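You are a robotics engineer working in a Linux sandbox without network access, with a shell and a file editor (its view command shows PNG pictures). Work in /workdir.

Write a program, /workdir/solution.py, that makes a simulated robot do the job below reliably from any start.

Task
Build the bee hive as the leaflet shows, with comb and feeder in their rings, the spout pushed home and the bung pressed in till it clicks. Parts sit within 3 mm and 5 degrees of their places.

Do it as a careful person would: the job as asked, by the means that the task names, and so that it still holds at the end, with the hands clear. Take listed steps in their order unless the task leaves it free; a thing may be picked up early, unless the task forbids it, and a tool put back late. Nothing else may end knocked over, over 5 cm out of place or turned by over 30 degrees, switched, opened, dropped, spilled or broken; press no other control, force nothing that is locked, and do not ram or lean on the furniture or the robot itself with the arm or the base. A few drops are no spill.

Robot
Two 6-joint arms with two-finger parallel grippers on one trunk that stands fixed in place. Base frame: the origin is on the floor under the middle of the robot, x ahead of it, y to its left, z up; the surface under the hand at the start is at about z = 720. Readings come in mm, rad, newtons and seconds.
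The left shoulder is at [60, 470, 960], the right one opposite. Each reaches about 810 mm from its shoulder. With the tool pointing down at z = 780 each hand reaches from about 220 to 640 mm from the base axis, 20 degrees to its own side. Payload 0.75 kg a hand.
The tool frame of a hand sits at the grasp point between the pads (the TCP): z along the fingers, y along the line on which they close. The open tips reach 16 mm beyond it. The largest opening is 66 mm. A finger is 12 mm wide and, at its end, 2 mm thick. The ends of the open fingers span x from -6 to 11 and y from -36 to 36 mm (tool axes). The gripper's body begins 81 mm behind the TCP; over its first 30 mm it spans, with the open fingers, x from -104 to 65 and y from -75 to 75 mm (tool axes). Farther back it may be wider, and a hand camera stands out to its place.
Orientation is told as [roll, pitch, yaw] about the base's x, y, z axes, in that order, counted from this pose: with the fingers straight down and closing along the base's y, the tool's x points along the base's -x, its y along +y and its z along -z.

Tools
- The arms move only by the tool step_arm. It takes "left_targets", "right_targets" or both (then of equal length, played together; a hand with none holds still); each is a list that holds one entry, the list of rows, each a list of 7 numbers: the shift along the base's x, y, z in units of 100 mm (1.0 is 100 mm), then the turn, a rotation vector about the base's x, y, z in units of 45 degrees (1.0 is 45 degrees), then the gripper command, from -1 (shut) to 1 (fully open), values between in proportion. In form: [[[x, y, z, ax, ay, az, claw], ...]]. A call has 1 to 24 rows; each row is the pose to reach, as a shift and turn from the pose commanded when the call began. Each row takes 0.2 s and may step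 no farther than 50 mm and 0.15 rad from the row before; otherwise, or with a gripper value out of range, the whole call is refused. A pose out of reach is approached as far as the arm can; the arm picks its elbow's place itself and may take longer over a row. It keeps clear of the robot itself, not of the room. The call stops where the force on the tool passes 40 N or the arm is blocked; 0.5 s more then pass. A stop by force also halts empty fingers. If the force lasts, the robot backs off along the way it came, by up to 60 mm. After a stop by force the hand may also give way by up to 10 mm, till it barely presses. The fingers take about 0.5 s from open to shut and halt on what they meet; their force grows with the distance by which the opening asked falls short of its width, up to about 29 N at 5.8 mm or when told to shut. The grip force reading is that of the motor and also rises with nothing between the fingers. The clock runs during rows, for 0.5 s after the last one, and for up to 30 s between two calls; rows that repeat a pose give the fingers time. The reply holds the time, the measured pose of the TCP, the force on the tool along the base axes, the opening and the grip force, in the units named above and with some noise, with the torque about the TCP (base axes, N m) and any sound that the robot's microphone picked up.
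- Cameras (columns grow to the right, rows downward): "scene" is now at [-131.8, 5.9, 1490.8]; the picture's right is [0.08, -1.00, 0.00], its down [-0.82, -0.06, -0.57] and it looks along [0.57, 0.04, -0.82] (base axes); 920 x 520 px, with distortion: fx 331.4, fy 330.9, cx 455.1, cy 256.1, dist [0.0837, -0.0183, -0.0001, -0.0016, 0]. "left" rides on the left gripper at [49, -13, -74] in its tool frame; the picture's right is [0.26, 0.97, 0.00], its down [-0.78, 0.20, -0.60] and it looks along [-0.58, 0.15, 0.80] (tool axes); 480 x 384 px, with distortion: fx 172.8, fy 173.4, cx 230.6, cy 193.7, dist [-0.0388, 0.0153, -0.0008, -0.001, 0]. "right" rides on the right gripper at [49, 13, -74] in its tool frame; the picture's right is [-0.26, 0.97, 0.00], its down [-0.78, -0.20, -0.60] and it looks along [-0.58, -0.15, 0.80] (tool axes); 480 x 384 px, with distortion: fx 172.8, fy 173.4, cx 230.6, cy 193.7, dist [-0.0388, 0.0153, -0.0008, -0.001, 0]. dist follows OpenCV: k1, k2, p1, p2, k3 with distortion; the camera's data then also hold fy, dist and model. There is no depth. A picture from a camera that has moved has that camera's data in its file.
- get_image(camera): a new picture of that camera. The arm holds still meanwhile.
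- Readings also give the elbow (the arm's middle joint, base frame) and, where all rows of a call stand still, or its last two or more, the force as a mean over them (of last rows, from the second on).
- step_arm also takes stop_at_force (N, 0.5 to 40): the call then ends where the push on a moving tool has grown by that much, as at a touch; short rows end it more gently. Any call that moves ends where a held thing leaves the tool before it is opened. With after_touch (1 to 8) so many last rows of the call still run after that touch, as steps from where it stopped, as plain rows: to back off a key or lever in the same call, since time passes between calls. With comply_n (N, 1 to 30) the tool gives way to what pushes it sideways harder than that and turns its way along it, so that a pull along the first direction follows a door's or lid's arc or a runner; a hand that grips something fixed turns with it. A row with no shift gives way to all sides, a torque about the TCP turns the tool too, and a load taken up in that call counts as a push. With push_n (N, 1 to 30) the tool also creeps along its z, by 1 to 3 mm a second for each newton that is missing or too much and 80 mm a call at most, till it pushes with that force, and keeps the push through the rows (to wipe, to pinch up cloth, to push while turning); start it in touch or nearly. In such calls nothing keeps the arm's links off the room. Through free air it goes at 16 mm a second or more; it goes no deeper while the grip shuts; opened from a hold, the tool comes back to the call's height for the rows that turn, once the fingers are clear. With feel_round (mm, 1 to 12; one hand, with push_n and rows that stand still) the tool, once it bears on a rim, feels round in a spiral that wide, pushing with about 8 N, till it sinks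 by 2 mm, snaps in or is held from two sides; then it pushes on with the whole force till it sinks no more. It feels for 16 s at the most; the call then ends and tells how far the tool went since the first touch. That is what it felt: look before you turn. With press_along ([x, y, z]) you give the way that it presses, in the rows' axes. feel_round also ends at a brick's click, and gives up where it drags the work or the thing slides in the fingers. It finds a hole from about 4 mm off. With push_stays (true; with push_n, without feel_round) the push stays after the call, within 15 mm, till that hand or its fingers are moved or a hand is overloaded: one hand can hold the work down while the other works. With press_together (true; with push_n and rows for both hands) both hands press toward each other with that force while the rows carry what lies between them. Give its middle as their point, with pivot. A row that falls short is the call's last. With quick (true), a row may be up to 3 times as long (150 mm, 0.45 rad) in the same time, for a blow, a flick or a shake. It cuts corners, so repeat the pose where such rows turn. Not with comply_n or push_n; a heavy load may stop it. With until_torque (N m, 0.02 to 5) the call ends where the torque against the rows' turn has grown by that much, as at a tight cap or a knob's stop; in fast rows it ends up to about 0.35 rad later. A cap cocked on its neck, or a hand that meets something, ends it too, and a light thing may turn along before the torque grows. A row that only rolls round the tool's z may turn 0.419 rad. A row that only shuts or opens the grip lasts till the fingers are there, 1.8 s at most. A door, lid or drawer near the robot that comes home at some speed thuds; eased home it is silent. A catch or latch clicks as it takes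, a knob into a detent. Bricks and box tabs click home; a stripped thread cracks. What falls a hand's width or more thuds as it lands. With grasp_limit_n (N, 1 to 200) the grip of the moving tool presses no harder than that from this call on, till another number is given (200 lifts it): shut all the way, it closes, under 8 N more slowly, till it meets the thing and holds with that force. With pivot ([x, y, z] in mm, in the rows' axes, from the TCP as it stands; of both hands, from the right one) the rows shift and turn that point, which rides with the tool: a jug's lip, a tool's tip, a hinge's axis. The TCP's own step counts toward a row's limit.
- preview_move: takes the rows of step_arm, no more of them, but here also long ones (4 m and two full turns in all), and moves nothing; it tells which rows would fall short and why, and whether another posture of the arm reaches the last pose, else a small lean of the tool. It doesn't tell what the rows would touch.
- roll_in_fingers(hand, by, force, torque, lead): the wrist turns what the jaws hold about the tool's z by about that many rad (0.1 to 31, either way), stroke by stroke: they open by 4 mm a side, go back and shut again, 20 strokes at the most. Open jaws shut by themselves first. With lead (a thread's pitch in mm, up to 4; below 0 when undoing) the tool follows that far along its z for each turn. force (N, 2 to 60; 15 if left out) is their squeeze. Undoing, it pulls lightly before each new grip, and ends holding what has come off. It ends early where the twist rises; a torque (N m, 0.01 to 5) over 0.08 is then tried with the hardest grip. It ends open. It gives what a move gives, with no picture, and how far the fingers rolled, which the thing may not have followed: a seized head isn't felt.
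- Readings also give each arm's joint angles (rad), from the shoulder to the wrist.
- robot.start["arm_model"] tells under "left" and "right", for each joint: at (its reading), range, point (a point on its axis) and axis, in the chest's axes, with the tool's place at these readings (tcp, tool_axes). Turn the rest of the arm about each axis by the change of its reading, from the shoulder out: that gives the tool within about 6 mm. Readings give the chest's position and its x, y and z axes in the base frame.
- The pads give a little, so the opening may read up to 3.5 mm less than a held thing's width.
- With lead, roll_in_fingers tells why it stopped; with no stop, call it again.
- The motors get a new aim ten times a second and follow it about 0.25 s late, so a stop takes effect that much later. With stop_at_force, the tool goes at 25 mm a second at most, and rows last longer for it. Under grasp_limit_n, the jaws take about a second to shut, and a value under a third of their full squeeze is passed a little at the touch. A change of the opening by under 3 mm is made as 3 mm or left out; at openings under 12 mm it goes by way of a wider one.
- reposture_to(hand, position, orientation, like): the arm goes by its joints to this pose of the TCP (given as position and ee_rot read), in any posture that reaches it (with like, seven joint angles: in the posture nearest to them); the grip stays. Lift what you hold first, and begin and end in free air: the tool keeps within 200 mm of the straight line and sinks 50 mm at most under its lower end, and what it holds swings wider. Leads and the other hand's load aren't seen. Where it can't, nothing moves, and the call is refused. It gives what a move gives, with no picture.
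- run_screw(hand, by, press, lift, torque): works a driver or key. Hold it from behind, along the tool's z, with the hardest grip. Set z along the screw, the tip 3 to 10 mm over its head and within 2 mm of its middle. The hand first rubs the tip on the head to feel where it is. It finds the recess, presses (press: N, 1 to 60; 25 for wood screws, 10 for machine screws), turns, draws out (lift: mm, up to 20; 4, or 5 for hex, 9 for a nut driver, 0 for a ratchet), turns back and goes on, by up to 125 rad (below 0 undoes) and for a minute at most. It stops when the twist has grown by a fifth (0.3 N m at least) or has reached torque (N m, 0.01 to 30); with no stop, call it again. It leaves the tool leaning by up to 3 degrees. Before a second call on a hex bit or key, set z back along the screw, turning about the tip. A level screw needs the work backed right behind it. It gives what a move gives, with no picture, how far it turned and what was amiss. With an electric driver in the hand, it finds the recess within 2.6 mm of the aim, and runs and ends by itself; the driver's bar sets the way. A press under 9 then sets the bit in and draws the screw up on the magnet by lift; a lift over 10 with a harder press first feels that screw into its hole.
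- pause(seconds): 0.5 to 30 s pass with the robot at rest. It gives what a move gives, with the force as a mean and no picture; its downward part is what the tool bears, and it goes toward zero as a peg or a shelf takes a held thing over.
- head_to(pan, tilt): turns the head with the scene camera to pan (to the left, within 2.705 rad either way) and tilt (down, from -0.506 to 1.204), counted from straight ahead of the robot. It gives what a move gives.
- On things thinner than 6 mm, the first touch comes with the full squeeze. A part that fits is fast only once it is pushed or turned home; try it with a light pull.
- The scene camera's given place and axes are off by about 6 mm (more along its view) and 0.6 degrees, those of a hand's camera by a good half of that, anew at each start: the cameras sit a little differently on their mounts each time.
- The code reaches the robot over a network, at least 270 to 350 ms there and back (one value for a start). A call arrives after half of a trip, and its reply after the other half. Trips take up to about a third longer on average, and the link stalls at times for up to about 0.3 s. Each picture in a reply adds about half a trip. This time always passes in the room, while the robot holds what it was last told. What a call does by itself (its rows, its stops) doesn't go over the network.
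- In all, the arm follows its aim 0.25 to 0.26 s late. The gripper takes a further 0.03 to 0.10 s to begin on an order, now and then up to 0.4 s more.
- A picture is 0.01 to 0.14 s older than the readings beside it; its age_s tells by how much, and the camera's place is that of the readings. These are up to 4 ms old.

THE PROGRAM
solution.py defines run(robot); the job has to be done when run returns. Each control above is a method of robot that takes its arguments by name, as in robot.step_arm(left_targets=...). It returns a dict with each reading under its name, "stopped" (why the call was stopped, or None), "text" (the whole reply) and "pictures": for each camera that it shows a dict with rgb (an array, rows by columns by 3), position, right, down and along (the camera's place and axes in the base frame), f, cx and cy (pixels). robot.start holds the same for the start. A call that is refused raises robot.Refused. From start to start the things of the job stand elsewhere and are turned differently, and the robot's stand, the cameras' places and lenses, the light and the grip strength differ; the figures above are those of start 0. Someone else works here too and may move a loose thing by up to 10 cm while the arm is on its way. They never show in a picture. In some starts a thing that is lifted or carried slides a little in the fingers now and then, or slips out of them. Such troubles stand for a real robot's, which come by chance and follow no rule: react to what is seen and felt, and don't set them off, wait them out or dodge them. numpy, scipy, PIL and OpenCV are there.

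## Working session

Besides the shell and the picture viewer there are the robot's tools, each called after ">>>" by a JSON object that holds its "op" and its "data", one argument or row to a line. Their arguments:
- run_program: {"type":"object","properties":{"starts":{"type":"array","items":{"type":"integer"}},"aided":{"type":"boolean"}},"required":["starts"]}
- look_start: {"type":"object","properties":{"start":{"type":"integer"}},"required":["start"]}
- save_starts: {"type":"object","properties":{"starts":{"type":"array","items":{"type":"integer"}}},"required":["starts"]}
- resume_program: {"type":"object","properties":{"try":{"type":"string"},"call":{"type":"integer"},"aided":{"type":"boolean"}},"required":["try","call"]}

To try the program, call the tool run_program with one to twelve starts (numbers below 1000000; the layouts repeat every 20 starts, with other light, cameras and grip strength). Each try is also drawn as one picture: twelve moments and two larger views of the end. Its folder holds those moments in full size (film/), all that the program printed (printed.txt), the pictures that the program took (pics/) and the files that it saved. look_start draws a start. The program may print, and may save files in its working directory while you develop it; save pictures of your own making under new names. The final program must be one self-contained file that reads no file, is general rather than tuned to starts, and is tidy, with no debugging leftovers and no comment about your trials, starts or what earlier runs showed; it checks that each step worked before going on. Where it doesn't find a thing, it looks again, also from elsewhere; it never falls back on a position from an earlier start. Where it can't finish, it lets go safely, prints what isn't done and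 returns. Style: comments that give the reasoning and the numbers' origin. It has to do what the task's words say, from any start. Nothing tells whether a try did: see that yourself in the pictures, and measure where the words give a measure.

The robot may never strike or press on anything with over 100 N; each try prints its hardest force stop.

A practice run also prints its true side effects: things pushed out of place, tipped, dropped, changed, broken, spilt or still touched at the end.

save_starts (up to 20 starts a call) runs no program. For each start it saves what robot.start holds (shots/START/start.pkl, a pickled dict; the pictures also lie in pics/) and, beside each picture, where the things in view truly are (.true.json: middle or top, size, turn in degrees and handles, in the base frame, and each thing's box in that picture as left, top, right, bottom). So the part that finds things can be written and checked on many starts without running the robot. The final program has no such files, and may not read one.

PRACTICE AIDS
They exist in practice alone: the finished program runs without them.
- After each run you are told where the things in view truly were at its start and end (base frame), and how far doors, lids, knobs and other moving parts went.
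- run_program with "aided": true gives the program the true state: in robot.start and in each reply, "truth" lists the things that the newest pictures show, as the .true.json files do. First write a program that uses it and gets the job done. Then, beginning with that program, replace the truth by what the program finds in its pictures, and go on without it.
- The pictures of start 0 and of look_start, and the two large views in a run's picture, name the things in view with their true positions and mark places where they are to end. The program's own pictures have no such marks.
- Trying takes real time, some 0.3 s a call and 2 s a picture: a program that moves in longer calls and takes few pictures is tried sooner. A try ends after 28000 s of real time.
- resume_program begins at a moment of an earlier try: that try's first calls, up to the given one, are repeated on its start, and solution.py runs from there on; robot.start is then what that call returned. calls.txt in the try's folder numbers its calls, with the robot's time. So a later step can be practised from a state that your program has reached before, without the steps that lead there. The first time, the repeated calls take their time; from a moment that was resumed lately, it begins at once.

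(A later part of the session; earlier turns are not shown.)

```bash
cd /workdir; sed -n 1,330p src/g_job.py
```

```text
# ---------------------------------------------------------------- the job

# On what and where each part belongs, in the leaflet's order. The frames are 60,
# 45, 40 and 40 high, and a honey frame's bottom is 5 thick. Every part goes in
# along its own -z.
SEATS = {
    'comb': ('floor', shift(0, 0, FLOOR_H)),
    'blue frame': ('floor', shift(0, 0, FLOOR_H)),
    'spout': ('blue frame', shift(0, SPOUT_SHANK - HALF, HOLE_Z) @ turn(X, 90) @ turn(Z, 90)),
    'green frame': ('blue frame', shift(0, 0, 60)),
    'first yellow frame': ('green frame', shift(0, 0, 45)),
    'second yellow frame': ('first yellow frame', shift(0, 0, 40)),
    'feeder': ('second yellow frame', shift(0, 0, 5)),
    'lid': ('second yellow frame', shift(0, 0, 40)),
    'bung': ('lid', shift(0, 0, LID_H - BUNG_SHANK)),
}
# How far before its seat a part first meets the ring, the pegs or the hole.
GUIDE = dict.fromkeys(SEATS, PEG_H) | {'comb': 5, 'feeder': 4, 'spout': SPOUT_SHANK, 'bung': BUNG_SHANK}
# From how far before its seat it is brought straight in, clear of the comb and the walls.
BEFORE = {name: GUIDE[name] + 19 for name in SEATS} | {'blue frame': 45, 'feeder': 55}
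LEANS = range(-50, 51, 10)
AROUND = range(0, 360, 20)
ATTEMPTS = 6
Plan = collections.namedtuple('Plan', 'cost side grasp opening goal')


def grasp(point, azimuth, lean):
    """The tool's pose with its pads at this point.

    It leans about the line on which the fingers close, so the pads stay upright.
    """
    return shift(*point) @ turn(Z, azimuth) @ turn(Y, lean) @ DOWN @ inv(PAD)


def tiptoe(point, azimuth, lean):
    """Like grasp(), with the fingertips' lowest spot at the point."""
    corner = FINGER[-1, 1] * np.clip(lean / 20, -1, 1)
    return shift(0, 0, FINGER[-1, 1] * abs(np.sin(lean * DEG)) - corner * np.sin(lean * DEG)) @ \
        grasp(point, azimuth, lean) @ shift(corner, 0, -8)


def grasps(name):
    """The ways to hold a part, in its own frame."""
    if name == 'lid':       # by a batten, the tips 2.5 mm over the plate
        return [grasp((0, y, LID_H + 10.5), azimuth, lean)
                for y in (-49.3, 49.3) for azimuth in (0, 180) for lean in LEANS]
    if name == 'floor':     # across its ring, only to drag it
        return [tiptoe((0, 0, FLOOR_H), azimuth, lean) for azimuth in AROUND for lean in LEANS[1:-1]]
    if not SHAPES[name].round:
        # By a wall; a peg fits between the pads. Leaning far, the hand moves off the next wall.
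        z = SHAPES[name].edges[:, 2].max() - PEG_H - 17
        return [turn(Z, wall) @ shift(0, -PEG_X, z) @ turn(Z, azimuth)
                @ grasp((-0.5 * (lean - np.clip(lean, -30, 30)), 0, 0), 0, lean)
                for wall in (0, 90, 180, 270) for azimuth in (0, 180) for lean in LEANS]
    # The pads' heights keep the tips off the rings and the lid, and leave the spout's shank free.
    z, upturned = {'comb': (17.5, 12), 'feeder': (19, 12), 'bung': (21.5, 15), 'spout': (37, 27)}[name]
    ways = [grasp((0, 0, z), azimuth, lean) for azimuth in AROUND for lean in LEANS]
    ways += [grasp((0, 0, upturned), azimuth, lean) @ shift(0, 0, -2.5)
             for azimuth in AROUND for lean in (-135, 135, 180)]
    if name == 'comb':      # by its top disc, should it stand deep in a frame
        ways += [tiptoe((0, 0, 24.5), azimuth, lean) for azimuth in range(0, 360, 15) for lean in (-20, 0, 20)]
    # Lying, it has its x up. Then it can also be held end to end, where room is short.
    ways += [shift(1, 0, z) @ turn(Y, 90) @ grasp(0 * Z, azimuth, lean)
             for azimuth in (0, 180) for lean in range(-50, 51, 5)]
    height, slant, offset = (10, 18, 11) if name == 'comb' else (1, 0, 7)
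    return ways + [shift(*SHAPES[name].centre) @ turn(Y, 90 + slant) @ grasp((0, aside, height), azimuth, lean)
                   for aside in (0, -offset, offset) for azimuth in (90, 270) for lean in LEANS]


def width_of(name, G):
    """What the pads span in a grasp."""
    if abs(G[2, 1]) > 0.7:
        return 2 * SHAPES[name].centre[2]
    if name == 'comb':
        return 36 if (G @ PAD)[2, 3] > 28 else 48
    return {'lid': 18, 'floor': 62, 'feeder': 33, 'bung': 27.6, 'spout': 22}.get(name, HALF - INNER)


def makeshift(name, G):
    """A cost for grasps other than the best: deep, from behind the part and by its sides."""
    off_axis = abs(G[2, 1]) > 0.7 and abs((G @ PAD)[1, 3]) > 1
    return (G[2, 2] > -0.1) + abs(G[2, 1]) + off_axis + 2.5 * (name == 'comb' and width_of(name, G) == 36)


def from_above(T):
    """Whether the tool leans by 65 degrees at most, with its pads side by side."""
    return T[2, 2] < -0.42 and abs(T[2, 1]) < 0.5


def alike(name, T):
    """The poses in which a part is as well placed as in T."""
    if name in ('blue frame', 'floor'):
        return [T]
    return [T @ turn(Z, angle) for angle in (AROUND if SHAPES[name].round else (0, 180))]


def nearest(name, T, goal):
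    """The goal turned about its axis as near to the pose T as serves equally well."""
    if SHAPES[name].round:
        return goal @ turn(Z, heading((inv(goal) @ T)[:3, 0]))
    return max(alike(name, goal), key=lambda G: G[:3, 0] @ T[:3, 0])


def miss(name, T, goal):
    """The offset along the goal's axes and the degrees by which a part misses it."""
    D = inv(nearest(name, T, goal)) @ T
    return (inv(goal) @ T)[:3, 3], norm(rotvec(D[:3, :3])) / DEG


class Job(Rig):

    def __init__(self, robot):
        super().__init__(robot)
        self.built = []
        self.inspected = set()      # loose parts seen from near by since they last moved
        self.source = {}            # where each part was last picked up
        self.fallen = set()         # parts that may have toppled, and were not made sure of since
        self.chocks = None          # the spout's pose in its chocks
        self.views = 0

    # -- finding the parts

    def loose(self):
        return [name for name in self.world.parts() if name not in BOARDS and not self.world.parent[name]]

    def lay_out(self, name, T, camera=None):
        """Starts a loose part anew at T. If a camera showed it there, it shares that camera's error."""
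        world = self.world
        world.put(name, camera, inv(world.pose(camera)) @ T, spread(5, 4))
        ray = np.r_[unit(inv(world.local[name])[:3, 3]), 0 * Z]
        world.attach(name, None, np.outer(ray, ray) * 50 ** 2 * bool(camera and not world.aloft(name)))
        world.slip(name, 6)
        world.stand(name)
        self.inspected.discard(name)

    def mistrust(self, name):
        """Allows that a part has been knocked about. If it is round, it may have toppled."""
        self.world.loosen(name, spread(5, 3))
        if SHAPES[name].round:
            self.fallen.add(name)

    def expect_spout(self):
        """Half hidden by its chocks, the spout hardly shows from afar. So a closer look starts at them."""
        world = self.world
        if 'spout' not in world.local and all(board in world.local for board in BOARDS):
            board = max(BOARDS, key=lambda board: world.pose(board)[1, 3])
            world.put('spout', board, CHOCKS @ IN_CHOCKS, spread(3, 3))
            world.attach('spout', None, spread(0, 0))

    def hive(self):
        """The floor and the flat parts built on it, from the top down."""
        return [name for name in ['floor'] + self.built if not SHAPES[name].round][::-1]

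    def trace_hive(self, picture):
        """Searches for the hive's top if none of its frames shows any more: a blow may have shoved it."""
        world, hive = self.world, self.hive()
        if max(world.score(picture, name, 2) for name in hive[:-1] or hive) > FOUND:
            return
        for name in filter(world.aloft, self.loose()):
            world.forget(name)
        T = world.pose(hive[0])
        found = world.scan(picture, hive[0], np.eye(4), T[2, 3], [(T[:3, 3], 130)], world.parts())
        if found and found[0][0] > 1.5 * FOUND:
            U = found[0][1]
            U = U @ turn(Z, 90 * round(heading((inv(U) @ T)[:3, 0]) / 90))      # from above it is square
            world.local['floor'] = U @ inv(T) @ world.local['floor']
            world.slip('floor', 6)

    def overview(self):
        """Parks the arms and brings the layout up to date from the scene camera."""
        world = self.world
        for side in SIDES:
            self.park(side)
        picture = self.picture('scene')
        if 'scene camera' not in world.local:
            world.put('scene camera', None, picture.told, spread(6, 0.6))
        if self.built:
            self.trace_hive(picture)
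        new = []
        for name in SHAPES:
            if world.parent.get(name) or (name == 'floor' and self.built) or name in self.fallen:
                continue
            if name == 'spout' and name not in self.source:
                self.expect_spout()
                continue
            score = 0
            if name in world.local:
                sight, T = world.sight(picture, name), world.relative('scene camera', name)[0]
                score = sight.match(T, 2)[0]
                if score > 2 * FOUND or sight.edges(T)[1] < 0.6 or name in BOARDS or world.aloft(name):
                    continue
            found = world.search(picture, name)
            if found and found[0][0] > max(FOUND, 1.5 * score):
                self.lay_out(name, found[0][1], 'scene camera')
                new.append(name)
        for name in sorted(new, key=lambda name: name not in BOARDS):
            world.stand(name)       # only now is it known on what
            world.track(picture, name)

    def look_for(self, picture, name, circles=()):
        """Searches a picture for a loose part and keeps the find that fits best; tells whether one did.

        Even untouched, a round part may have toppled and a flat one may lean over a
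        board's edge. Such a pose has to fit a little better than the usual one.
        """
        world, shape, before, handled = self.world, SHAPES[name], self.world.__dict__, name in self.source
        poses = [T for score, T in world.search(picture, name, circles, shape.round, handled)[:4] if score > FOUND]
        if handled and name in ('spout', 'bung') and SEATS[name][0] in self.built:
            seat = world.pose(SEATS[name][0]) @ SEATS[name][1]
            poses.append(seat @ shift(0, 0, GUIDE[name] / 2))
            if name == 'bung':      # it may also lean in its hole, with its head on the lid
                poses += [seat @ shift(0, 0, 22) @ turn(Z, angle) @ turn(X, 30) @ shift(0, 0, -14)
                          for angle in AROUND[::2]]
        finds = [(0.75 * FOUND, before, False)]
        for T, lean in itertools.product(poses, [0, 10] if handled or not shape.round else [0]):
            world.__dict__ = copy.deepcopy(before)
            self.lay_out(name, T, f'{picture.camera} camera')
            world.loosen(name, spread((0, 0, lean), (lean, lean, 0)))
            if world.track(picture, name, True):
                toppled = world.rest(name) is not shape.rests[0] or (not shape.round and T[2, 2] < 0.9)
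                unlikely = lean > 0 or (toppled and not handled)
                finds.append((world.score(picture, name) - 0.05 * unlikely, world.__dict__, toppled))
        _, world.__dict__, toppled = max(finds, key=first)
        if toppled:
            self.fallen.add(name)
        return world.__dict__ is not before

    def spot(self, picture, name, untwin=False):
        """Finds a loose part in a hand's picture, also if it has been moved."""
        world = self.world
        if name != 'floor' and world.aloft(name):
            self.see_hive(picture, (1, 5))
        return ((name not in self.fallen and world.track(picture, name, untwin))
                or self.look_for(picture, name, [(world.pose(name)[:3, 3], 130)]))

    def inspect(self, name, side):
        """Looks at a part from near by; tells whether it is there.

        The blue frame is seen from its front or back. A fallen part may rest in any
        way, which a chance pattern can mimic, so two views have to agree on it.
        """
        world, shape, best = self.world, SHAPES[name], 0
        for count in range(4):
            T = world.pose(name)
            centre, azimuths, elevations = apply(T, shape.centre), range(0, 360, 30), (60, 75, 45)
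            if name == 'blue frame':
                azimuths = [heading(T[:3, 0]) + a + b for a in (-90, 90) for b in (-35, 0, 35)]
                elevations = (50, 40)
            # Rolling the wrist from view to view sets its errors apart from the camera's.
            self.views += 1
            roll, twirl = (0, 1.3, -1.3)[self.views % 3], (0.5, -0.5)[self.views % 2]
            last = heading(world.pose(f'{side} camera')[:3, 3] - centre)

            def cost(q, azimuth):
                return (0.4 * abs(q[5] - roll) + 0.5 * abs(q[3] - twirl)
                        + 2 * (name in self.fallen and abs(wrap(azimuth - last)) < 50))

            q = self.viewpoint(side, centre, np.array([130, 165, 210]) + shape.radius, azimuths, elevations,
                               cost, room=25 + 3 * np.sqrt(world.doubt(None, side)[:3, :3].trace() / 3))
            if q is None:
                return False
            self.travel(side, q, FULL_OPENING)
            picture = self.picture(side)
            if not self.spot(picture, name, untwin=True):
                return False
            D = inv(T) @ world.pose(name)
            change = norm(apply(D, shape.centre) - shape.centre)
            agreed, best = change < 40, max(best, world.score(picture, name))
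            if name in self.fallen:
                agreed = count and change < 8 and D[2, 2] > 0.94 and best > 1.25 * FOUND
            if agreed and (name != 'blue frame' or abs(D[0, 0]) > 0.8):
                self.inspected.add(name)
                self.fallen.discard(name)
                return True
        return False

    def nearer_side(self, name):
        middle = np.mean(self.world.area(), 0)[1]
        return 'left' if self.world.pose(name)[1, 3] > middle else 'right'

    def inspect_anyhow(self, name):
        side = self.nearer_side(name)
        for side in (side, other_side(side)):
            self.park(other_side(side))
            if self.inspect(name, side):
                return True
        return False

    def wide_views(self):
        """Pictures of the whole table: from the head, then from each hand at two places."""
        for side in SIDES:
            self.park(side)
        yield self.picture('scene')
        low, high = self.world.area()
        for side, share in zip(np.repeat(SIDES, 2), (0.85, 0.6, 0.15, 0.4)):
            self.park(other_side(side))
            target = np.r_[low + (0.5, share) * (high - low), TABLE_Z]
            q = self.viewpoint(side, target, (330, 400), AROUND, (75, 60), lambda *_: 0)
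            if q is not None:
                self.travel(side, q, FULL_OPENING)
                yield self.picture(side)

    def make_sure_of(self, name):
        """Sees a part from near by. If it isn't where it seemed, searches the table for it."""
        world = self.world
        if name in self.inspected or (name in world.local and self.inspect_anyhow(name)):
            return
        world.forget(name)
        self.mistrust(name)
        for picture in self.wide_views():
            if self.look_for(picture, name) and self.inspect_anyhow(name):
                return
            world.forget(name)
        raise Setback(f'the {name} is nowhere to be seen')

    def survey(self):
        """Finds all parts. Seeing each from near by also calibrates the arms."""
        for name in BOARDS:
            if name not in self.world.local and not any(self.look_for(view, name) for view in self.wide_views()):
                raise Setback(f'the {name} is not to be seen')
        for side in SIDES:
            for name in self.loose():
                if name == 'floor' or (self.nearer_side(name) == side and name not in self.inspected):
                    self.inspect(name, side)
            self.park(side)
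        for name in ('floor', *SEATS):
            self.make_sure_of(name)
        self.chocks = self.world.pose('spout')
        self.inspected.discard('blue frame')    # its entrance is best told with calibrated arms
```

```bash
cd /workdir; sed -n 330,720p src/g_job.py
```

```text
    def see_hive(self, picture, slides=(0,)):
        """Fits the hive's top parts that show well; tells whether any did."""
        world = self.world
        shown = [name for name in self.hive()[:3] if len(world.sight(picture, name).edges(
            world.relative(f'{picture.camera} camera', name)[0])[0]) > 20]
        return world.follow(picture, shown, 'floor', slides)

    def find_hive(self, side):
        """Measures the hive anew with a hand that has a clear view. A touch may have shoved it."""
        if not self.see_hive(self.picture(side), (1, 5, 15, 30)):
            raise Setback('the hive is not where it was')

    def see(self, side, name):
        """Fits the hive and a part on it or on its way there; tells whether the part showed."""
        picture = self.picture(side)
        self.see_hive(picture)
        return self.world.follow(picture, [name], name, (0, 4, 8))

    # -- taking hold

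    def plan(self, name, ways, goals=(), before=0 * Z, ignore=(), here=None, sides=SIDES, width=None):
        """The hand and grasp that serve best where the part is, at one of the goals and before it, or None.

        The fingers open 20 mm beyond the width, or 12 at the goal and in a tight
        spot. A width of 0 keeps them shut.
        """
        here, options = self.world.pose(name) if here is None else here, []
        for side, (index, G) in itertools.product(sides, enumerate(ways)):
            if not from_above(here @ G):
                continue
            take = [inverse(side, here @ G @ shift(0, 0, -back)) for back in (0, 25, 55)]
            cost = self.strain(side, take) + 1.5 * (1 + (here @ G)[2, 2]) + makeshift(name, G)
            for goal in goals or [here]:
                if cost < np.inf and from_above(goal @ G):
                    give = [inverse(side, T @ G) for T in (goal, shift(*before) @ goal)]
                    total = cost + self.strain(side, give) + self.distaste(side, [take[0], give[0]])
                    options += [(total + 2.5 * (slack < 20), side, index, slack, take, give, goal)
                                for slack in ((20, 12) if width is None else (20,))]
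        obstacles = {side: self.obstacles(side, [name, *ignore, *sides]) for side in sides}
        itself, good, room_here = Solids([(here, SHAPES[name].solids)]), [], {}
        least = 2.5 if len(self.shunned) < 2 else 0.5       # after two setbacks a graze is worth the risk
        for cost, side, index, slack, take, give, goal in sorted(options, key=first):
            if cost == np.inf or (good and cost > min(good, key=first).cost):
                break
            span = width_of(name, ways[index]) if width is None else width
            opening = min(span + slack, FULL_OPENING) if span else 0
            if (side, index, slack) not in room_here:
                room_here[side, index, slack] = min(self.clearance(side, take, obstacles[side], opening),
                                                    self.clearance(side, take[:1], itself, opening) + 4)
            room = room_here[side, index, slack]
            if room > least:
                room = min(room, self.clearance(side, give, obstacles[side], min(span + 12, opening)))
            if room > least:
                good.append(Plan(cost + 0.1 * max(0, 9 - room), side, ways[index], opening, goal))
        return min(good, key=first, default=None)

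    def access(self, name, ways, **options):
        """The hand and grasp for working on a part where it is."""
        plan = self.plan(name, ways, **options)
        if not plan:
            raise Setback(f'no way to get at the {name}')
        return plan.side, plan.grasp

    def reach(self, side, name, G, opening, near=24, tolerance=1.5):
        """Brings the hand to so near before the grasp G, looking at the part last thing."""
        world = self.world
        self.park(other_side(side))
        self.travel(side, inverse(side, world.pose(name) @ G @ shift(0, 0, -55)), opening)
        planned, seen = world.pose(name) @ G, True
        if world.parent[name]:
            self.find_hive(side)
        else:
            world.slip(name, 1)
            seen = self.spot(self.picture(side), name)
        T = world.pose(name) @ G
        if not seen or distance_apart(T, planned) > 25:
            raise Setback(f'the {name} is not where it was')
        self.slide(side, T @ shift(0, 0, -near))
        self.settle(side, T @ shift(0, 0, -near), world.pose(side)[:3, 3], (tolerance, tolerance, 2.5))
        return T

    def shut(self, side, name, width, force=200):
        self.source[name] = self.world.pose(name)
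        self.grip(side, 0, force)
        # The pads give by up to 3.5 mm. The wider parts taper, and the comb may be held by any disc.
        least, most = width - (3.5 if width < 30 else 5), 51 if name == 'comb' else width + 3
        if not least < self.world.opening[side] < most:
            self.mistrust(name)
            raise Setback(f'the fingers missed the {name}')

    def pick(self, name, plan):
        world, side, G = self.world, plan.side, plan.grasp
        T = self.reach(side, name, G, plan.opening)
        self.slide(side, T, 8)
        self.settle(side, T, world.pose(side)[:3, 3], (1.2, 1.2, 1.5))
        self.shut(side, name, width_of(name, G))
        if abs(G[2, 1]) > 0.7:      # held end to end, a part that lay at a slant turns flat to the pads
            G = G @ PAD @ pose(aligning(Y, G[2, :3] * np.sign(G[2, 1]))) @ inv(PAD)
        world.pinch(name, side, G)
        self.lift(side, 25)
        self.check_hold(side, name)

    def check_hold(self, side, name):
        """Sees that a part has risen with the hand. Slid down the pads, it would hit what it is carried over."""
        world, picture = self.world, self.picture(side)
        T, held = world.pose(name), world.local[name]
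        for depth in range(0, 40, 10):
            world.local[name] = inv(world.pose(side)) @ shift(0, 0, -depth) @ T
            if world.follow(picture, [name], name, (1, 4)):
                break
        else:
            world.local[name] = held
        if (T - world.pose(name))[2, 3] > 0.6 * ROOM:
            self.sink(side)
            self.let_go(side, name, None)
            raise Setback(f'the {name} has slid in the fingers')

    def let_go(self, side, name, parent, rise=35):
        self.unclasp(side)
        self.world.attach(name, parent, spread(2, 2))
        self.lift(side, rise)

    def tool_for(self, name, goal):
        """The tool's pose that puts the held part at the goal."""
        T = self.world.pose(name)
        if T[:3, 0] @ goal[:3, 0] > 0.97:       # a round part needn't be turned the last bit
            goal = nearest(name, T, goal)
        return goal @ inv(self.world.local[name])

    def set_down(self, side, name, goal):
        world = self.world
        self.travel(side, inverse(side, shift(0, 0, 25) @ self.tool_for(name, goal)))
        world.follow(self.picture(side), [name], name, (2, 4, 8))
        T = self.tool_for(name, goal)
        self.slide(side, shift(0, 0, 8) @ T)
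        self.slide(side, shift(0, 0, -1.5) @ T, 4, free=False)
        self.let_go(side, name, None)
        world.loosen(name, spread(2, 2))
        world.stand(name)
        self.inspected.discard(name)

    def free_places(self, name, keep_off=(), rest=None):
        """Places on level ground away from the other parts and these points.

        First come those near the site, with room round them and not by the table's
        edge. Each is a list of the poses in which the part can rest there.
        """
        world, shape, site = self.world, SHAPES[name], self.site()[:3, 3]
        rest, groups = shape.rests[0] if rest is None else rest, world.groups((name, *BOARDS, *SIDES))
        keep_off = [*keep_off, *np.linspace(world.pose('floor')[:3, 3], site, 4)]
        groups += [(world.pose(board), SHAPES[board].solids[1:]) for board in BOARDS]
        groups += [(shift(*point), [post(0, 0, 115, 0, 40)]) for point in keep_off]
        groups.append((self.chocks, [post(0, 0, 35, 0, 110)]))      # room to grasp the spout from behind
        others, size = Solids(groups), norm(apply(rest, shape.skin)[:, :2]).max()
        low, high = world.area()
        spots = []
        for point in grid(*map(np.arange, low + (45 + size, 130), high - (110, 130), (15, 15)), [0]):
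            room = others.distance(point[None] + (TABLE_Z + 24) * Z, 200)[0] - size
            heights = {world.ground(name, shift(*point + 12 * np.array([x, y, 0])) @ rest)
                       for x in (-1, 1) for y in (-1, 1) if room > 8}
            if len(heights) == 1 and None not in heights and not world.framed(point):
                point[2] = heights.pop()
                spots.append((norm(point - site) - 4 * (min(room, 55) + min(point[0] - low[0], 130)), shift(*point)))
        chosen = []
        for _, F in sorted(spots, key=first):
            if len(chosen) < 14 and all(norm(F[:3, 3] - other[:3, 3]) > 60 for other in chosen):
                chosen.append(F)
                yield [F @ turn(Z, angle) @ rest for angle in (AROUND[::2] if lying(rest) or not shape.round else [0])]

    def relocate(self, name, places, suits=lambda T: True):
        """Moves a part to the handiest of the first few places in reach; tells whether there was one."""
        ways = grasps(name)
        places = ([goal for T in poses if suits(T) for goal in alike(name, T)] for poses in places)
        plans = filter(None, (self.plan(name, ways, goals, 25 * Z) for goals in places if goals))
        plan = self.plan(name, ways) and min(itertools.islice(plans, 5), key=first, default=None)
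        if plan:
            self.pick(name, plan)
            self.set_down(plan.side, name, plan.goal)
        return bool(plan)

    def set_aside(self, name, keep_off):
        """Moves a part away from these points, upright or else as it rests; tells whether it did."""
        self.make_sure_of(name)
        return any(self.relocate(name, self.free_places(name, keep_off, rest))
                   for rest in (SHAPES[name].rests[0], self.world.rest(name)))

    def make_room(self, name, ways, width=None):
        """Sets one or two neighbours of a part aside, if they leave no way to grasp it."""
        world, here = self.world, self.world.pose(name)[:3, 3]
        near = sorted(set(self.loose()) - {name, 'floor', 'spout'},
                      key=lambda other: norm(world.pose(other)[:3, 3] - here))
        for others in (near[:1], near[1:2], near[:2]):
            if self.plan(name, ways, width=width):
                return
            for other in others if self.plan(name, ways, ignore=others, width=width) else ():
                if not self.set_aside(other, [here]):
                    break

    def make_handy(self, name, goals, before):
        """Plans a part's way to one of the goals.

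        While no grasp serves both ends, the part is turned where it stands, or set
        down where one does. Failing that it is laid where it can be stood up, or
        anyhow if it is upturned, or first brought out into the open as it is.
        """
        world, shape, ways = self.world, SHAPES[name], grasps(name)

        def handy(T):
            return self.plan(name, ways, goals, before, here=T)

        def can_stand_up(T):
            return self.plan(name, ways, alike(name, T @ inv(shape.rests[1]) @ shape.rests[0]), 25 * Z, here=T)

        for _ in range(4):
            self.make_room(name, ways)
            plan = self.plan(name, ways, goals, before)
            if plan:
                return plan
            stopovers = [(self.free_places(name), handy)]
            if shape.round:
                stopovers.append((self.free_places(name, rest=shape.rests[1]), can_stand_up))
                rests = [shape.rests[1]] * bool(world.pose(name)[2, 2] < -0.7) + [world.rest(name)]
                stopovers += [(self.free_places(name, rest=rest),) for rest in rests]
            elif not world.aloft(name):
                stopovers.insert(0, ([[world.pose(name) @ turn(Z, angle) for angle in (90, 180, 270)]], handy))
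            if not any(self.relocate(name, *stopover) for stopover in stopovers):
                break
            self.make_sure_of(name)
        raise Setback(f'no way to bring the {name} to its place')

    # -- the floor

    def site(self):
        """Where the floor is to lie: between the boards, near the table's front edge.

        There both arms reach the top of the hive. The entrance faces the left
        shoulder, so that this arm pushes the spout straight away from itself.
        """
        centre = np.mean([self.world.pose(board)[:3, 3] for board in BOARDS], 0) - 80 * X
        return shift(*centre[:2], TABLE_Z) @ turn(Z, heading(SHOULDER['left'] - centre) + 90)

    def clear_site(self):
        """Sets the small parts aside that lie in the floor's way or next to the site."""
        site = self.site()
        way = np.linspace(apply(self.world.pose('floor'), SHAPES['floor'].centre), site[:3, 3], 8)
        keep_off = np.vstack([way, apply(site, -45 * Y)])
        for name in ('feeder', 'bung', 'comb'):
            if name in self.fallen:
                self.make_sure_of(name)
            if norm(keep_off - self.world.pose(name)[:3, 3]).min() < 112 + SHAPES[name].radius:
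                self.make_room(name, grasps(name))
                if not self.set_aside(name, keep_off):
                    raise Setback(f'no better place for the {name}')

    def plan_drag(self, goal):
        """The hand, grasp and course that bring the floor nearest to the goal."""
        world, shape = self.world, SHAPES['floor']
        here, middle = world.pose('floor'), shift(*shape.centre)
        A, B = here @ middle, goal @ middle
        way, angle = B[:3, 3] - A[:3, 3], wrap(heading(B[:3, 0]) - heading(A[:3, 0]))
        solids = Solids(world.groups(('floor', *SIDES)))
        skin = np.vstack([box_edges(solid, 12)[:, :3] for solid in shape.solids[-2:]])
        turns = [angle * share for share in (1, 0.75, 0.5, 0.3, 0.15, 0)]
        turns += [-np.sign(angle) * step for step in (90, 60, 30)] if abs(angle) > 120 else []
        courses = []
        for share, degrees in itertools.product((1, 0.5, 0), turns):
            left = (1 - share) * norm(way) + min(abs(wrap(angle - degrees)), 170) * 0.9
            course = [shift(*share * way * min(1, 1.5 * s)) @ A @ turn(Z, degrees * s) @ inv(middle)
                      for s in np.linspace(0, 1, 13)]
            rooms = [solids.distance(apply(T, skin)).min() for T in course]
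            if (share or degrees) and min(rooms) > min(5, rooms[0] - 0.5):
                courses.append((left, course))
        starts = [(side, G) for side, G in itertools.product(SIDES, grasps('floor'))
                  if self.strain(side, [inverse(side, here @ G @ shift(0, 0, -55))]) < np.inf]
        for _, course in sorted(courses, key=first):
            options = []
            for side, G in starts:
                path = [inverse(side, T @ G) for T in course[::2]]
                cost = self.strain(side, path)
                if cost < 2 and np.abs(np.diff(path, axis=0)).max() < 0.9:
                    options.append((cost + 4 * (1 + G[2, 2]), side, G, path))
            for _, side, G, path in sorted(options, key=first)[:40]:
                if self.clearance(side, path, self.obstacles(side, ['floor', *SIDES]), FULL_OPENING) > 10:
                    return side, G, course
        raise Setback('no way to move the floor')

    def lay_floor(self):
        """Drags the floor to the site by its ring, in as many grasps as the turn takes."""
        world, goal = self.world, self.site()
        for _ in range(6):
            self.make_sure_of('floor')
            offset, degrees = miss('floor', world.pose('floor'), goal)
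            if norm(offset) < 15 and degrees < 8:
                return
            side, G, course = self.plan_drag(goal)
            # The ring is only 4 mm narrower than the open fingers, and 5 mm high.
            T = self.reach(side, 'floor', G, FULL_OPENING, near=10, tolerance=0.8)
            self.slide(side, shift(0, 0, -1.5) @ T, 4, free=False)
            self.shut(side, 'floor', width_of('floor', G))
            world.attach('floor', side, spread(1, 1))
            poses = [T @ G for T in course]
            self.drive(side, [q for A, B in zip(poses, poses[1:]) for q in straight(side, A, B, 25)], False, 1)
            self.grip(side, FULL_OPENING)
            world.attach('floor', None, spread(3, (2, 2, 8)))
            world.stand('floor')
            self.inspected.discard('floor')
            self.lift(side, 40)
            self.inspect('floor', side)
        raise Setback('the floor does not get to its place')

    # -- building

    def watch(self, side, name, goal, tools):
        """Puts this hand's camera where it sees the part go in, clear of the other's poses."""
        world, worker = self.world, other_side(side)
        more = [group for T in tools for group in arm_solids(worker, inverse(worker, T), world.opening[worker] + CLEAR)]
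        more += [(goal @ shift(0, 0, z), SHAPES[name].solids) for z in (0, 45)]
        screen = Solids(more[:3] + world.groups((name, *SIDES)))
        skin, mount = apply(goal @ shift(0, 0, 5), SHAPES[name].skin[::3]), world.local[f'{side} camera']

        def cost(q, _):
            return 6 * screen.hide(skin, (forward(side, q) @ mount)[:3, 3]).mean() ** 2

        q = self.viewpoint(side, apply(goal, SHAPES[name].centre),
                           np.array([130, 160, 200, 240]) + SHAPES[name].radius, AROUND,
                           (50, 60, 40) if name == 'feeder' else (30, 40, 20), cost, more)
        if q is None:
            raise NoWay(f'no view of the place for the {name}')
        self.travel(side, q, FULL_OPENING)
        self.find_hive(side)

    def seat(self, name):
        """Where the part belongs, turned as near to how it is as serves equally well."""
        base, T = SEATS[name]
        return nearest(name, self.world.pose(name), self.world.pose(base) @ T)

    def to_go(self, name):
        return (inv(self.seat(name)) @ self.world.pose(name))[:3, 3]

    def sticks(self, name):
        """Whether a push fit is in its hole, so that a pull would take the hive along."""
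        if name not in ('spout', 'bung') or SEATS[name][0] not in self.built:
            return False
        offset, degrees = miss(name, self.world.pose(name), self.seat(name))
        return -4 < offset[2] < {'spout': SPOUT_SHANK + 0.5, 'bung': BUNG_SHANK - 3}[name] \
            and norm(offset[:2]) < 6 and degrees < 15

    def seated(self, name):
        """Whether the estimate has a part in its seat.

        Pegs and rings allow no in-between: a part that is down is in its place, and one
        that misses stands some 5 mm too high. So the limits across can be generous.
        """
        offset, degrees = miss(name, self.world.pose(name), self.seat(name))
        across, angle = (4.5, 7) if SHAPES[name].round else (7, 4.5)
        return abs(offset[2]) < 2.7 and norm(offset[:2]) < across and degrees < angle

    def tool_at(self, name, depth, rise=0):
        """The tool's pose that holds the part so far before its seat."""
        return shift(0, 0, rise) @ self.seat(name) @ shift(0, 0, depth) @ inv(self.world.local[name])

    def fetch(self, name):
        """Brings a part before its seat, with the other hand watching. Gives the carrying hand."""
        world, base, before = self.world, SEATS[name][0], BEFORE[name]
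        goal = self.seat(name) @ shift(0, 0, 4 * (name == 'bung'))      # the fingers don't follow it home
        plan = self.make_handy(name, alike(name, goal), before * goal[:3, 2])
        side, G, goal = plan.side, plan.grasp, plan.goal
        seat, watcher = inv(world.pose(base)) @ goal, other_side(side)
        self.pick(name, plan)
        tools = [goal @ shift(0, 0, z) @ G for z in (0, GUIDE[name], before)]

        def way(*ignore):
            return self.route(side, inverse(side, world.pose(base) @ seat @ shift(0, 0, before) @ G), ignore)

        try:    # the hive is best seen before the part hides it
            self.watch(watcher, name, goal, tools)
            if len(way()) > len(way(watcher)) + 2:
                raise NoWay(f'the {name} would have to go high over the other hand')
            self.drive(side, way(), hold=1)
        except NoWay:
            self.park(watcher)
            self.drive(side, way(), hold=1)
            self.watch(watcher, name, goal, tools)
        world.slip(name, 1.5)
        if not self.see(side, name) | self.see(watcher, name):
            raise Setback(f'the {name} is not to be seen in the hand')
        return side

    def touch(self, side, name, lead):
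        """Lowers a part 4 mm into its guide. If it stands on top, that presses but lightly.
```

```bash
cd /workdir; sed -n 720,1075p src/g_job.py
```

```text
        """Lowers a part 4 mm into its guide. If it stands on top, that presses but lightly.

        Gives by how much it has landed aside. The arm errs alike each time, so
        the next try aims off by the lead.
        """
        self.slide(side, shift(*lead) @ self.tool_at(name, GUIDE[name] + 5), 4)
        self.see(other_side(side), name)
        self.slide(side, shift(*lead) @ self.tool_at(name, GUIDE[name] - 4), 2, free=False)
        return (self.world.pose(name) - self.seat(name))[:3, 3] * (1, 1, 0)

    def rub(self, side, name, reach):
        """Strokes a part round its seat while the arm's spring bears on it, so that it drops in."""
        T, seat = self.world.pose(name), self.seat(name)
        middle = np.r_[(seat - T)[:2, 3], 50 * rotvec(seat[:3, :3] @ T[:3, :3].T)[2]]
        point = self.world.local[name][:3, 3]
        self.command(side, [stroked(side, self.aim[side], point, middle + stroke) for stroke in spiral(reach)])
        self.world.slip('floor', reach / 2)

    def look_again(self, side, name):
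        """Measures a held part anew, as it may have slid; tells whether the watching hand saw it."""
        self.world.slip(name, 1.5)
        self.world.slip('floor', 1.5)
        return self.see(other_side(side), name)

    def draw_back(self, side, name):
        self.lift(side, GUIDE[name] + 15 - self.to_go(name)[2])
        self.see(side, name)
        self.see(other_side(side), name)

    def lower(self, side, name):
        """Puts a part that fits loosely into its ring or onto its pegs."""
        on_top, lead = GUIDE[name] - 2.3, 0 * Z
        for _ in range(5):
            lead = lead - 0.7 * self.touch(side, name, lead)
            for reach in (3.5, 6):
                if self.to_go(name)[2] > on_top:
                    self.rub(side, name, reach)
            if self.to_go(name)[2] < on_top:
                self.slide(side, self.tool_at(name, -1.5), 3, free=False)
                if self.to_go(name)[2] > 1.5:
                    self.slide(side, self.tool_at(name, -3), free=False)
                    self.rub(side, name, 2.5)
            self.look_again(side, name)
            if self.seated(name):
                return
            self.draw_back(side, name)
        raise Setback(f'the {name} does not go into its place')

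    def push_backed(self, side):
        """Pushes the held spout on while the other hand's shut fingertips back the hive from behind."""
        world, helper = self.world, other_side(side)
        view, inward = world.joints(helper), -self.seat('spout')[:3, 2]
        # At the spout's height, or the frame would tip. The fingers taper, so they have to lean well back.
        choices = [grasp((0, HALF + 4, HOLE_Z), azimuth, lean) @ shift(0, 0, -8)
                   for azimuth in range(0, 360, 15) for lean in LEANS if abs(lean) > 25]
        plan = self.plan('blue frame', choices, sides=[helper], width=0)
        if not plan:
            raise NoWay('no hand to back the hive with')
        T = world.pose('blue frame') @ plan.grasp
        self.travel(helper, inverse(helper, shift(*15 * inward) @ T @ shift(0, 0, -15)), 0)
        self.slide(helper, shift(*6 * inward) @ T, 8)
        self.slide(helper, T, 3, free=False)
        poses = {hand: world.pose(hand) for hand in SIDES}
        # By turns, so that the two pushes never differ by more than friction takes up.
        for hand, force in ((side, 5), (helper, 8), (side, 13), (side, 5), (helper, 0), (side, 0)):
            self.press(hand, poses[hand], force, inward if hand == side else -inward)
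        self.slide(helper, shift(*20 * inward) @ world.pose(helper) @ shift(0, 0, -40))
        self.travel(helper, view, FULL_OPENING)

    def start_spout(self, side):
        """Sets the spout's nose into the entrance, where it sticks.

        It has to come within 0.7 mm, finer than the arm can aim. So it is drawn
        down the wall in a zigzag of 0.6 mm pitch, while the arm's spring bears on it.
        The light hive gives way to a push, so a miss feels like a hit. But if the
        nose is in, the hive follows when the hand draws back.
        """
        world, watcher, heights = self.world, other_side(side), np.linspace(3.6, -1.8, 10).repeat(2)

        def move(way):
            self.slide(side, shift(*way * self.seat('spout')[:3, 2]) @ world.pose(side), 2, free=False)

        def measure():
            world.loosen('floor', spread((2, 6, 0), (0, 0, 2)))
            self.find_hive(watcher)

        for _ in range(5):
            self.slide(side, self.tool_at('spout', SPOUT_SHANK + 4, heights[0]), 4)
            self.see(side, 'spout')
            self.slide(side, self.tool_at('spout', SPOUT_SHANK - 4, heights[0]), 2, free=False)
            across = 2.5 * self.seat('spout')[:3, 1] * (1, 1, 0)
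            self.wiggle(side, [self.tool_at('spout', SPOUT_SHANK - 6.5 + 0.7 * height, height) for height in heights],
                        world.pose('spout')[:3, 3], itertools.cycle([across, across, -across, -across]))
            measure()
            with contextlib.suppress(NoWay):
                self.push_backed(side)
            move(7)
            measure()
            if self.sticks('spout'):
                move(-3)
                return measure()
        raise Setback('the spout does not find the entrance')

    def start_bung(self, side):
        """Sets the bung into its hole, with no more force than the pads are sure to pass on.

        Pressed or rubbed on the rim it would tip in the fingers, so a miss is lifted and aimed anew.
        """
        self.clicked, lead = False, 0 * Z
        for _ in range(8):
            aside = self.touch(side, 'bung', lead)
            T, lead = self.world.pose(side), lead - 0.7 * aside
            for force in (5, 11, 0) if norm(aside) < 2.2 else ():
                if force < 10 or self.to_go('bung')[2] < BUNG_SHANK - 3:
                    self.press(side, T, force)
            self.look_again(side, 'bung')
            if self.clicked or self.sticks('bung'):
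                return
            self.draw_back(side, 'bung')
            if miss('bung', self.world.pose('bung'), self.seat('bung'))[1] > 15:
                break
        raise Setback('the bung does not find its hole')

    def push_bung(self):
        """Presses on the bung's head with the shut fingertips, ever harder till it clicks."""
        world = self.world
        top = SEATS['bung'][1][2, 3] + BUNG_H + max(self.to_go('bung')[2], 0)
        choices = [tiptoe((0, 0, top), azimuth, lean) for azimuth in AROUND for lean in LEANS[1:-1]]
        side, G = self.access('lid', choices, ignore=['bung'], width=0)
        T = self.reach(side, 'lid', G, 0, near=8)
        self.slide(side, shift(0, 0, -2) @ T, 4, free=False)
        for force in range(12, 34, 3):
            # The click comes 2 mm before the end. At a reading of 40 N the robot would stop.
            clicked = self.clicked
            self.press(side, T, force, reach=2.5 * (force > 12))
            if clicked or self.reply[f'{side}_wrist_force'][2] > 34:
                break
        self.press(side, T, 0)
        self.lift(side, 45)
        self.grip(side, FULL_OPENING)
        if not self.clicked:
            raise Setback('the bung has not clicked')
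        world.put('bung', 'lid', SEATS['bung'][1], spread((0.5, 0.5, 1.5), 1))
        self.look_over('bung', [side])

    def look_over(self, name, sides):
        """Measures a part where it was let go. The first hand is right over it, and may shade it."""
        self.world.slip('floor', 1)
        if not any([self.see(side, name) for side in sides]):
            self.park(sides[0])
            self.watch(other_side(sides[0]), name, self.seat(name), [])
            if not self.see(other_side(sides[0]), name):
                raise Setback(f'the {name} is not to be seen in its place')

    def release(self, side, name):
        self.let_go(side, name, SEATS[name][0], BEFORE[name] + 5)
        self.look_over(name, (side, other_side(side)))

    def draw_spout(self):
        """Slides the spout back, since the chocks beside it leave no room for a deep grasp."""
        world = self.world
        if norm((world.pose('spout') - self.chocks)[:3, 3]) > 10:
            return
        # The chocks reach up to its axis. The tips rest on them, and pinch lightly.
        ways = [inv(IN_CHOCKS) @ tiptoe((-8, 0, 12), azimuth, lean) for azimuth in (0, 180) for lean in LEANS]
        self.make_room('spout', ways, 10)
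        side, G = self.access('spout', ways, width=10)
        T = self.reach(side, 'spout', G, 29, near=14, tolerance=0.9)
        self.slide(side, shift(0, 0, -2) @ T, 4, free=False)
        self.shut(side, 'spout', 22, force=10)
        world.attach('spout', side, spread(0.5, 1))
        axis = world.pose('spout')[:3, 2]
        aim = goal = shift(*17 * axis) @ T
        for _ in range(3):      # the tips' friction on the chocks holds the hand back
            self.slide(side, aim, 4, free=False)
            short = (goal - world.pose(side))[:3, 3] @ axis
            if short < 2.5:
                break
            aim = shift(*short * axis) @ aim
        self.let_go(side, 'spout', None)
        world.loosen('spout', spread(3, 2))
        world.stand('spout')

    def push_spout(self):
        """Pushes the spout home with one finger while the other backs the wall from inside.

        So the light hive bears no net force and stays where it is.
        """
        world = self.world
        home = HALF - INNER + SPOUT_LENGTH - SPOUT_SHANK
        width = home + max(self.to_go('spout')[2], 0)
        choices = [grasp((0, 6 - INNER - FULL_OPENING / 2, HOLE_Z), azimuth, lean)
                   for azimuth in (0, 180) for lean in LEANS]
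        side, G = self.access('blue frame', choices, ignore=['spout'], width=width)
        T = self.reach(side, 'blue frame', G, FULL_OPENING, near=28)
        # The inner finger goes down along the wall, for the outer one to clear the spout.
        inward = world.pose('floor')[:3, 1]
        self.slide(side, shift(*-7 * inward) @ T @ shift(0, 0, -28), 3, free=False)
        self.slide(side, shift(*-7 * inward) @ T, 6, free=False)
        for span in (width, home):      # the hand keeps midway between the wall and the spout's end
            self.slide(side, shift(*((FULL_OPENING - span) / 2 - 6) * inward) @ T, 2, free=False)
            self.grip(side, 0)
        left = world.opening[side] - home
        if left < -5:
            raise Setback('the spout is not in the entrance')
        world.put('spout', 'blue frame', SEATS['spout'][1] @ shift(0, 0, max(left, 0)), spread((0.5, 0.5, 1.5), 1))
        self.grip(side, min(home + left + 12, FULL_OPENING))
        self.lift(side, 70)
        world.loosen('floor', spread((3, 3, 0), (0, 0, 2)))
        self.look_over('spout', [side])

    def confirm(self, name):
        """Takes in that a part sits in its seat, if what was seen allows it."""
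        world, (base, seat) = self.world, SEATS[name]
        if not self.seated(name):
            raise Setback(f'the {name} is not seated')
        world.attach(name, base, spread(0, 0))
        seat = nearest(name, world.local[name], seat)

        def measure():
            T, J = world.relative(base, name)
            return twist(inv(T) @ seat), J

        play = 1.2 if name in ('comb', 'feeder') else 0.5
        world.update(measure, spread((play, play, 0.2), (0.2, 0.2, 90 if SHAPES[name].round else 0.5)))
        self.built.append(name)

    def place(self, name):
        self.make_sure_of(name)
        if name == 'spout':
            if not self.sticks(name):
                self.draw_spout()
                side = self.fetch(name)
                self.start_spout(side)
                self.release(side, name)
            self.push_spout()
        elif name == 'bung':
            if not self.sticks(name):
                side = self.fetch(name)
                self.start_bung(side)
                self.release(side, name)
            self.push_bung()
        elif not self.seated(name):
            side = self.fetch(name)
            self.lower(side, name)
            self.release(side, name)
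            if name == 'blue frame':    # only its entrance tells whether it faces the right way
                self.park(other_side(side))
                self.inspect(name, side)
        self.confirm(name)

    # -- the whole

    def drop(self, name):
        """Takes in that a part has left the fingers: it lies on the hive or on the table below."""
        world = self.world
        world.attach(name, None, spread(3, 3))
        self.mistrust(name)
        if SEATS[name][0] in ('floor', *self.built) and norm(self.to_go(name)[:2]) < 15:
            world.local[name] = self.seat(name) @ shift(0, 0, GUIDE[name] / 2)
        else:
            F = world.footprint(name)
            self.lay_out(name, shift(*F[:2, 3], TABLE_Z + BOARD_H / 2) @ turn(Z, heading(F[:3, 0])) @ world.rest(name))

    def put_back(self, side, name):
        """Sets a held part down where it came from, but rather on the table than on the hive.

        If no place is in reach, it is set on whatever lies below.
        """
        world, source = self.world, self.source[name]
        if 'frame' in name and 4 < world.opening[side] < 12:       # it hangs by a peg
            pad = apply(inv(world.local[name]), PAD[:3, 3])
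            peg = np.sign(pad[0]) * PEG_X, 0, 2 * SHAPES[name].half[2] - PEG_H / 2
            world.put(name, side, world.local[name] @ shift(*pad - peg), spread(3, 8, shift(*peg)))
        with contextlib.suppress(NoWay):
            self.lift(side, 40)
            self.park(other_side(side))
        goals = [goal for poses in self.free_places(name) for T in poses for goal in alike(name, T)]
        for goal in [source] + goals if source[2, 3] < TABLE_Z + FLOOR_H else goals + [source]:
            with contextlib.suppress(NoWay):
                return self.set_down(side, name, goal)
        self.sink(side)
        self.drop(name)
        self.unclasp(side)
        self.lift(side, 40)

    def free_hands(self):
        """After a setback: puts back what is still held, opens the fingers and draws off."""
        world = self.world
        for side in SIDES:
            name = self.held(side)
            if self.asked[side] > 0:
                continue
            self.take(self.robot.pause(seconds=0.5))
            if name in SEATS and world.opening[side] < 4:
                self.drop(name)
            elif name in SEATS and not self.sticks(name):
                self.put_back(side, name)
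                continue
            elif name:
                world.attach(name, None, spread(4, 4))
            self.unclasp(side)
            self.lift(side, 40)
        for name in set(world.parts()) - {*self.built, *BOARDS}:
            if world.parent[name]:
                world.attach(name, None, spread(4, 4))

    def steps(self):
        """The steps in their order, each with what it is to bring about."""
        return [('finding the parts', self.survey), ('making room', self.clear_site),
                ('the floor', self.lay_floor)] + [
            (f'the {name}', functools.partial(self.place, name)) for name in SEATS]

    def begin(self):
        self.take(self.robot.head_to(pan=0.0, tilt=0.8))
        for side in SIDES:
            self.world.track(self.picture(side), side)

    def attempt(self, step):
        """Does a step, after a setback from a fresh look; tells whether it got done."""
        self.shunned, self.barred = [], []
        for _ in range(ATTEMPTS):
            try:
                self.free_hands()
                self.overview()
                step()
                return True
            except Exception as setback:    # whatever it was, the hands have to be freed
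                print(f'Setback: {setback}')
                self.inspected.clear()
                self.shunned.append({side: self.world.joints(side) for side in SIDES})
                for side in SIDES:      # a false fit may have misled the estimate
                    self.world.loosen(f'{side} offset', np.diag(0.1 * OFFSET) ** 2)
        return False

    def withdraw(self):
        """Leaves with empty hands, as far as the way is clear."""
        for action in [self.free_hands] * 2 + [functools.partial(self.park, side) for side in SIDES]:
            try:
                action()
            except Exception as setback:
                print(f'Setback: {setback}')


def run(robot):
    job = Job(robot)
    job.begin()
    steps = job.steps()
    while steps and job.attempt(steps[0][1]):
        steps.pop(0)
    job.withdraw()
    print('Not done: ' + ', '.join(map(first, steps)) if steps else 'The hive is built.')
```

```bash
cd /workdir/dev; ls ../runs | tail -15; cat n.sh; cat k52.py | head -40; cat k54.py | head -40
```

```text
042_start337
043_start337
044_start337
045_start342
045_start343
045_start344
045_start345
045_start346
045_start347
045_start348
045_start349
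045_start350
045_start351
045_start352
045_start353
#!/bin/bash
# n.sh RUN [a b] [all]: notes without the successful tracks
f=$(ls -d /workdir/runs/$1*)/notes.txt
if [ "$4" = all ]; then grep -v " scene " $f; else grep -v "track scene" $f | grep -v "track.* ok " | grep -v "settle.*True" | grep -v "FAIL met 0.00"; fi | awk -F'[][]' -v a=${2:-0} -v b=${3:-9999} '$2>=a && $2<=b' | sed 's/ r \[0. 0. 0.\] \[0. 0. 0.\]//' | cut -c1-150
from lib import *
R=Run(sys.argv[1]); a,b=int(sys.argv[2]),int(sys.argv[3]); side=sys.argv[4]
for e in R.log:
    if e['kind']=='call' and a<=e['n']<=b:
        r=e['rep']; kw=e['kw']; rows=kw.get(side+'_targets')
        print(e['n'],e['f'],rows and (len(rows[0]),np.round(np.array(rows[0][-1])*[100,100,100,45,45,45,1],1)),r.get(side+'_position'),r.get(side+'_wrist_force'),r.get(side+'_opening'),r.get('stopped'))
from lib import *
R=Run(sys.argv[1]); a,b=int(sys.argv[2]),int(sys.argv[3]); last={}
for e in R.log:
    if e['kind']=='call' and a<=e['n']<=b and e['f']=='get_image':
        tr=e['rep'].get('truth'); 
        if not tr: continue
        things=tr['things'] if isinstance(tr,dict) and 'things' in tr else tr
        if isinstance(things,dict): things=[t for v in things.values() for t in (v['things'] if isinstance(v,dict) else v)]
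        for t in things:
            if any(k in t['name'] for k in sys.argv[4:]):
                v=(np.round(t['centre']).tolist(),round(t['yaw']),np.round(t['size']).tolist())
                if last.get(t['name'])!=v: print(e['n'],t['name'],*v); last[t['name']]=v
```

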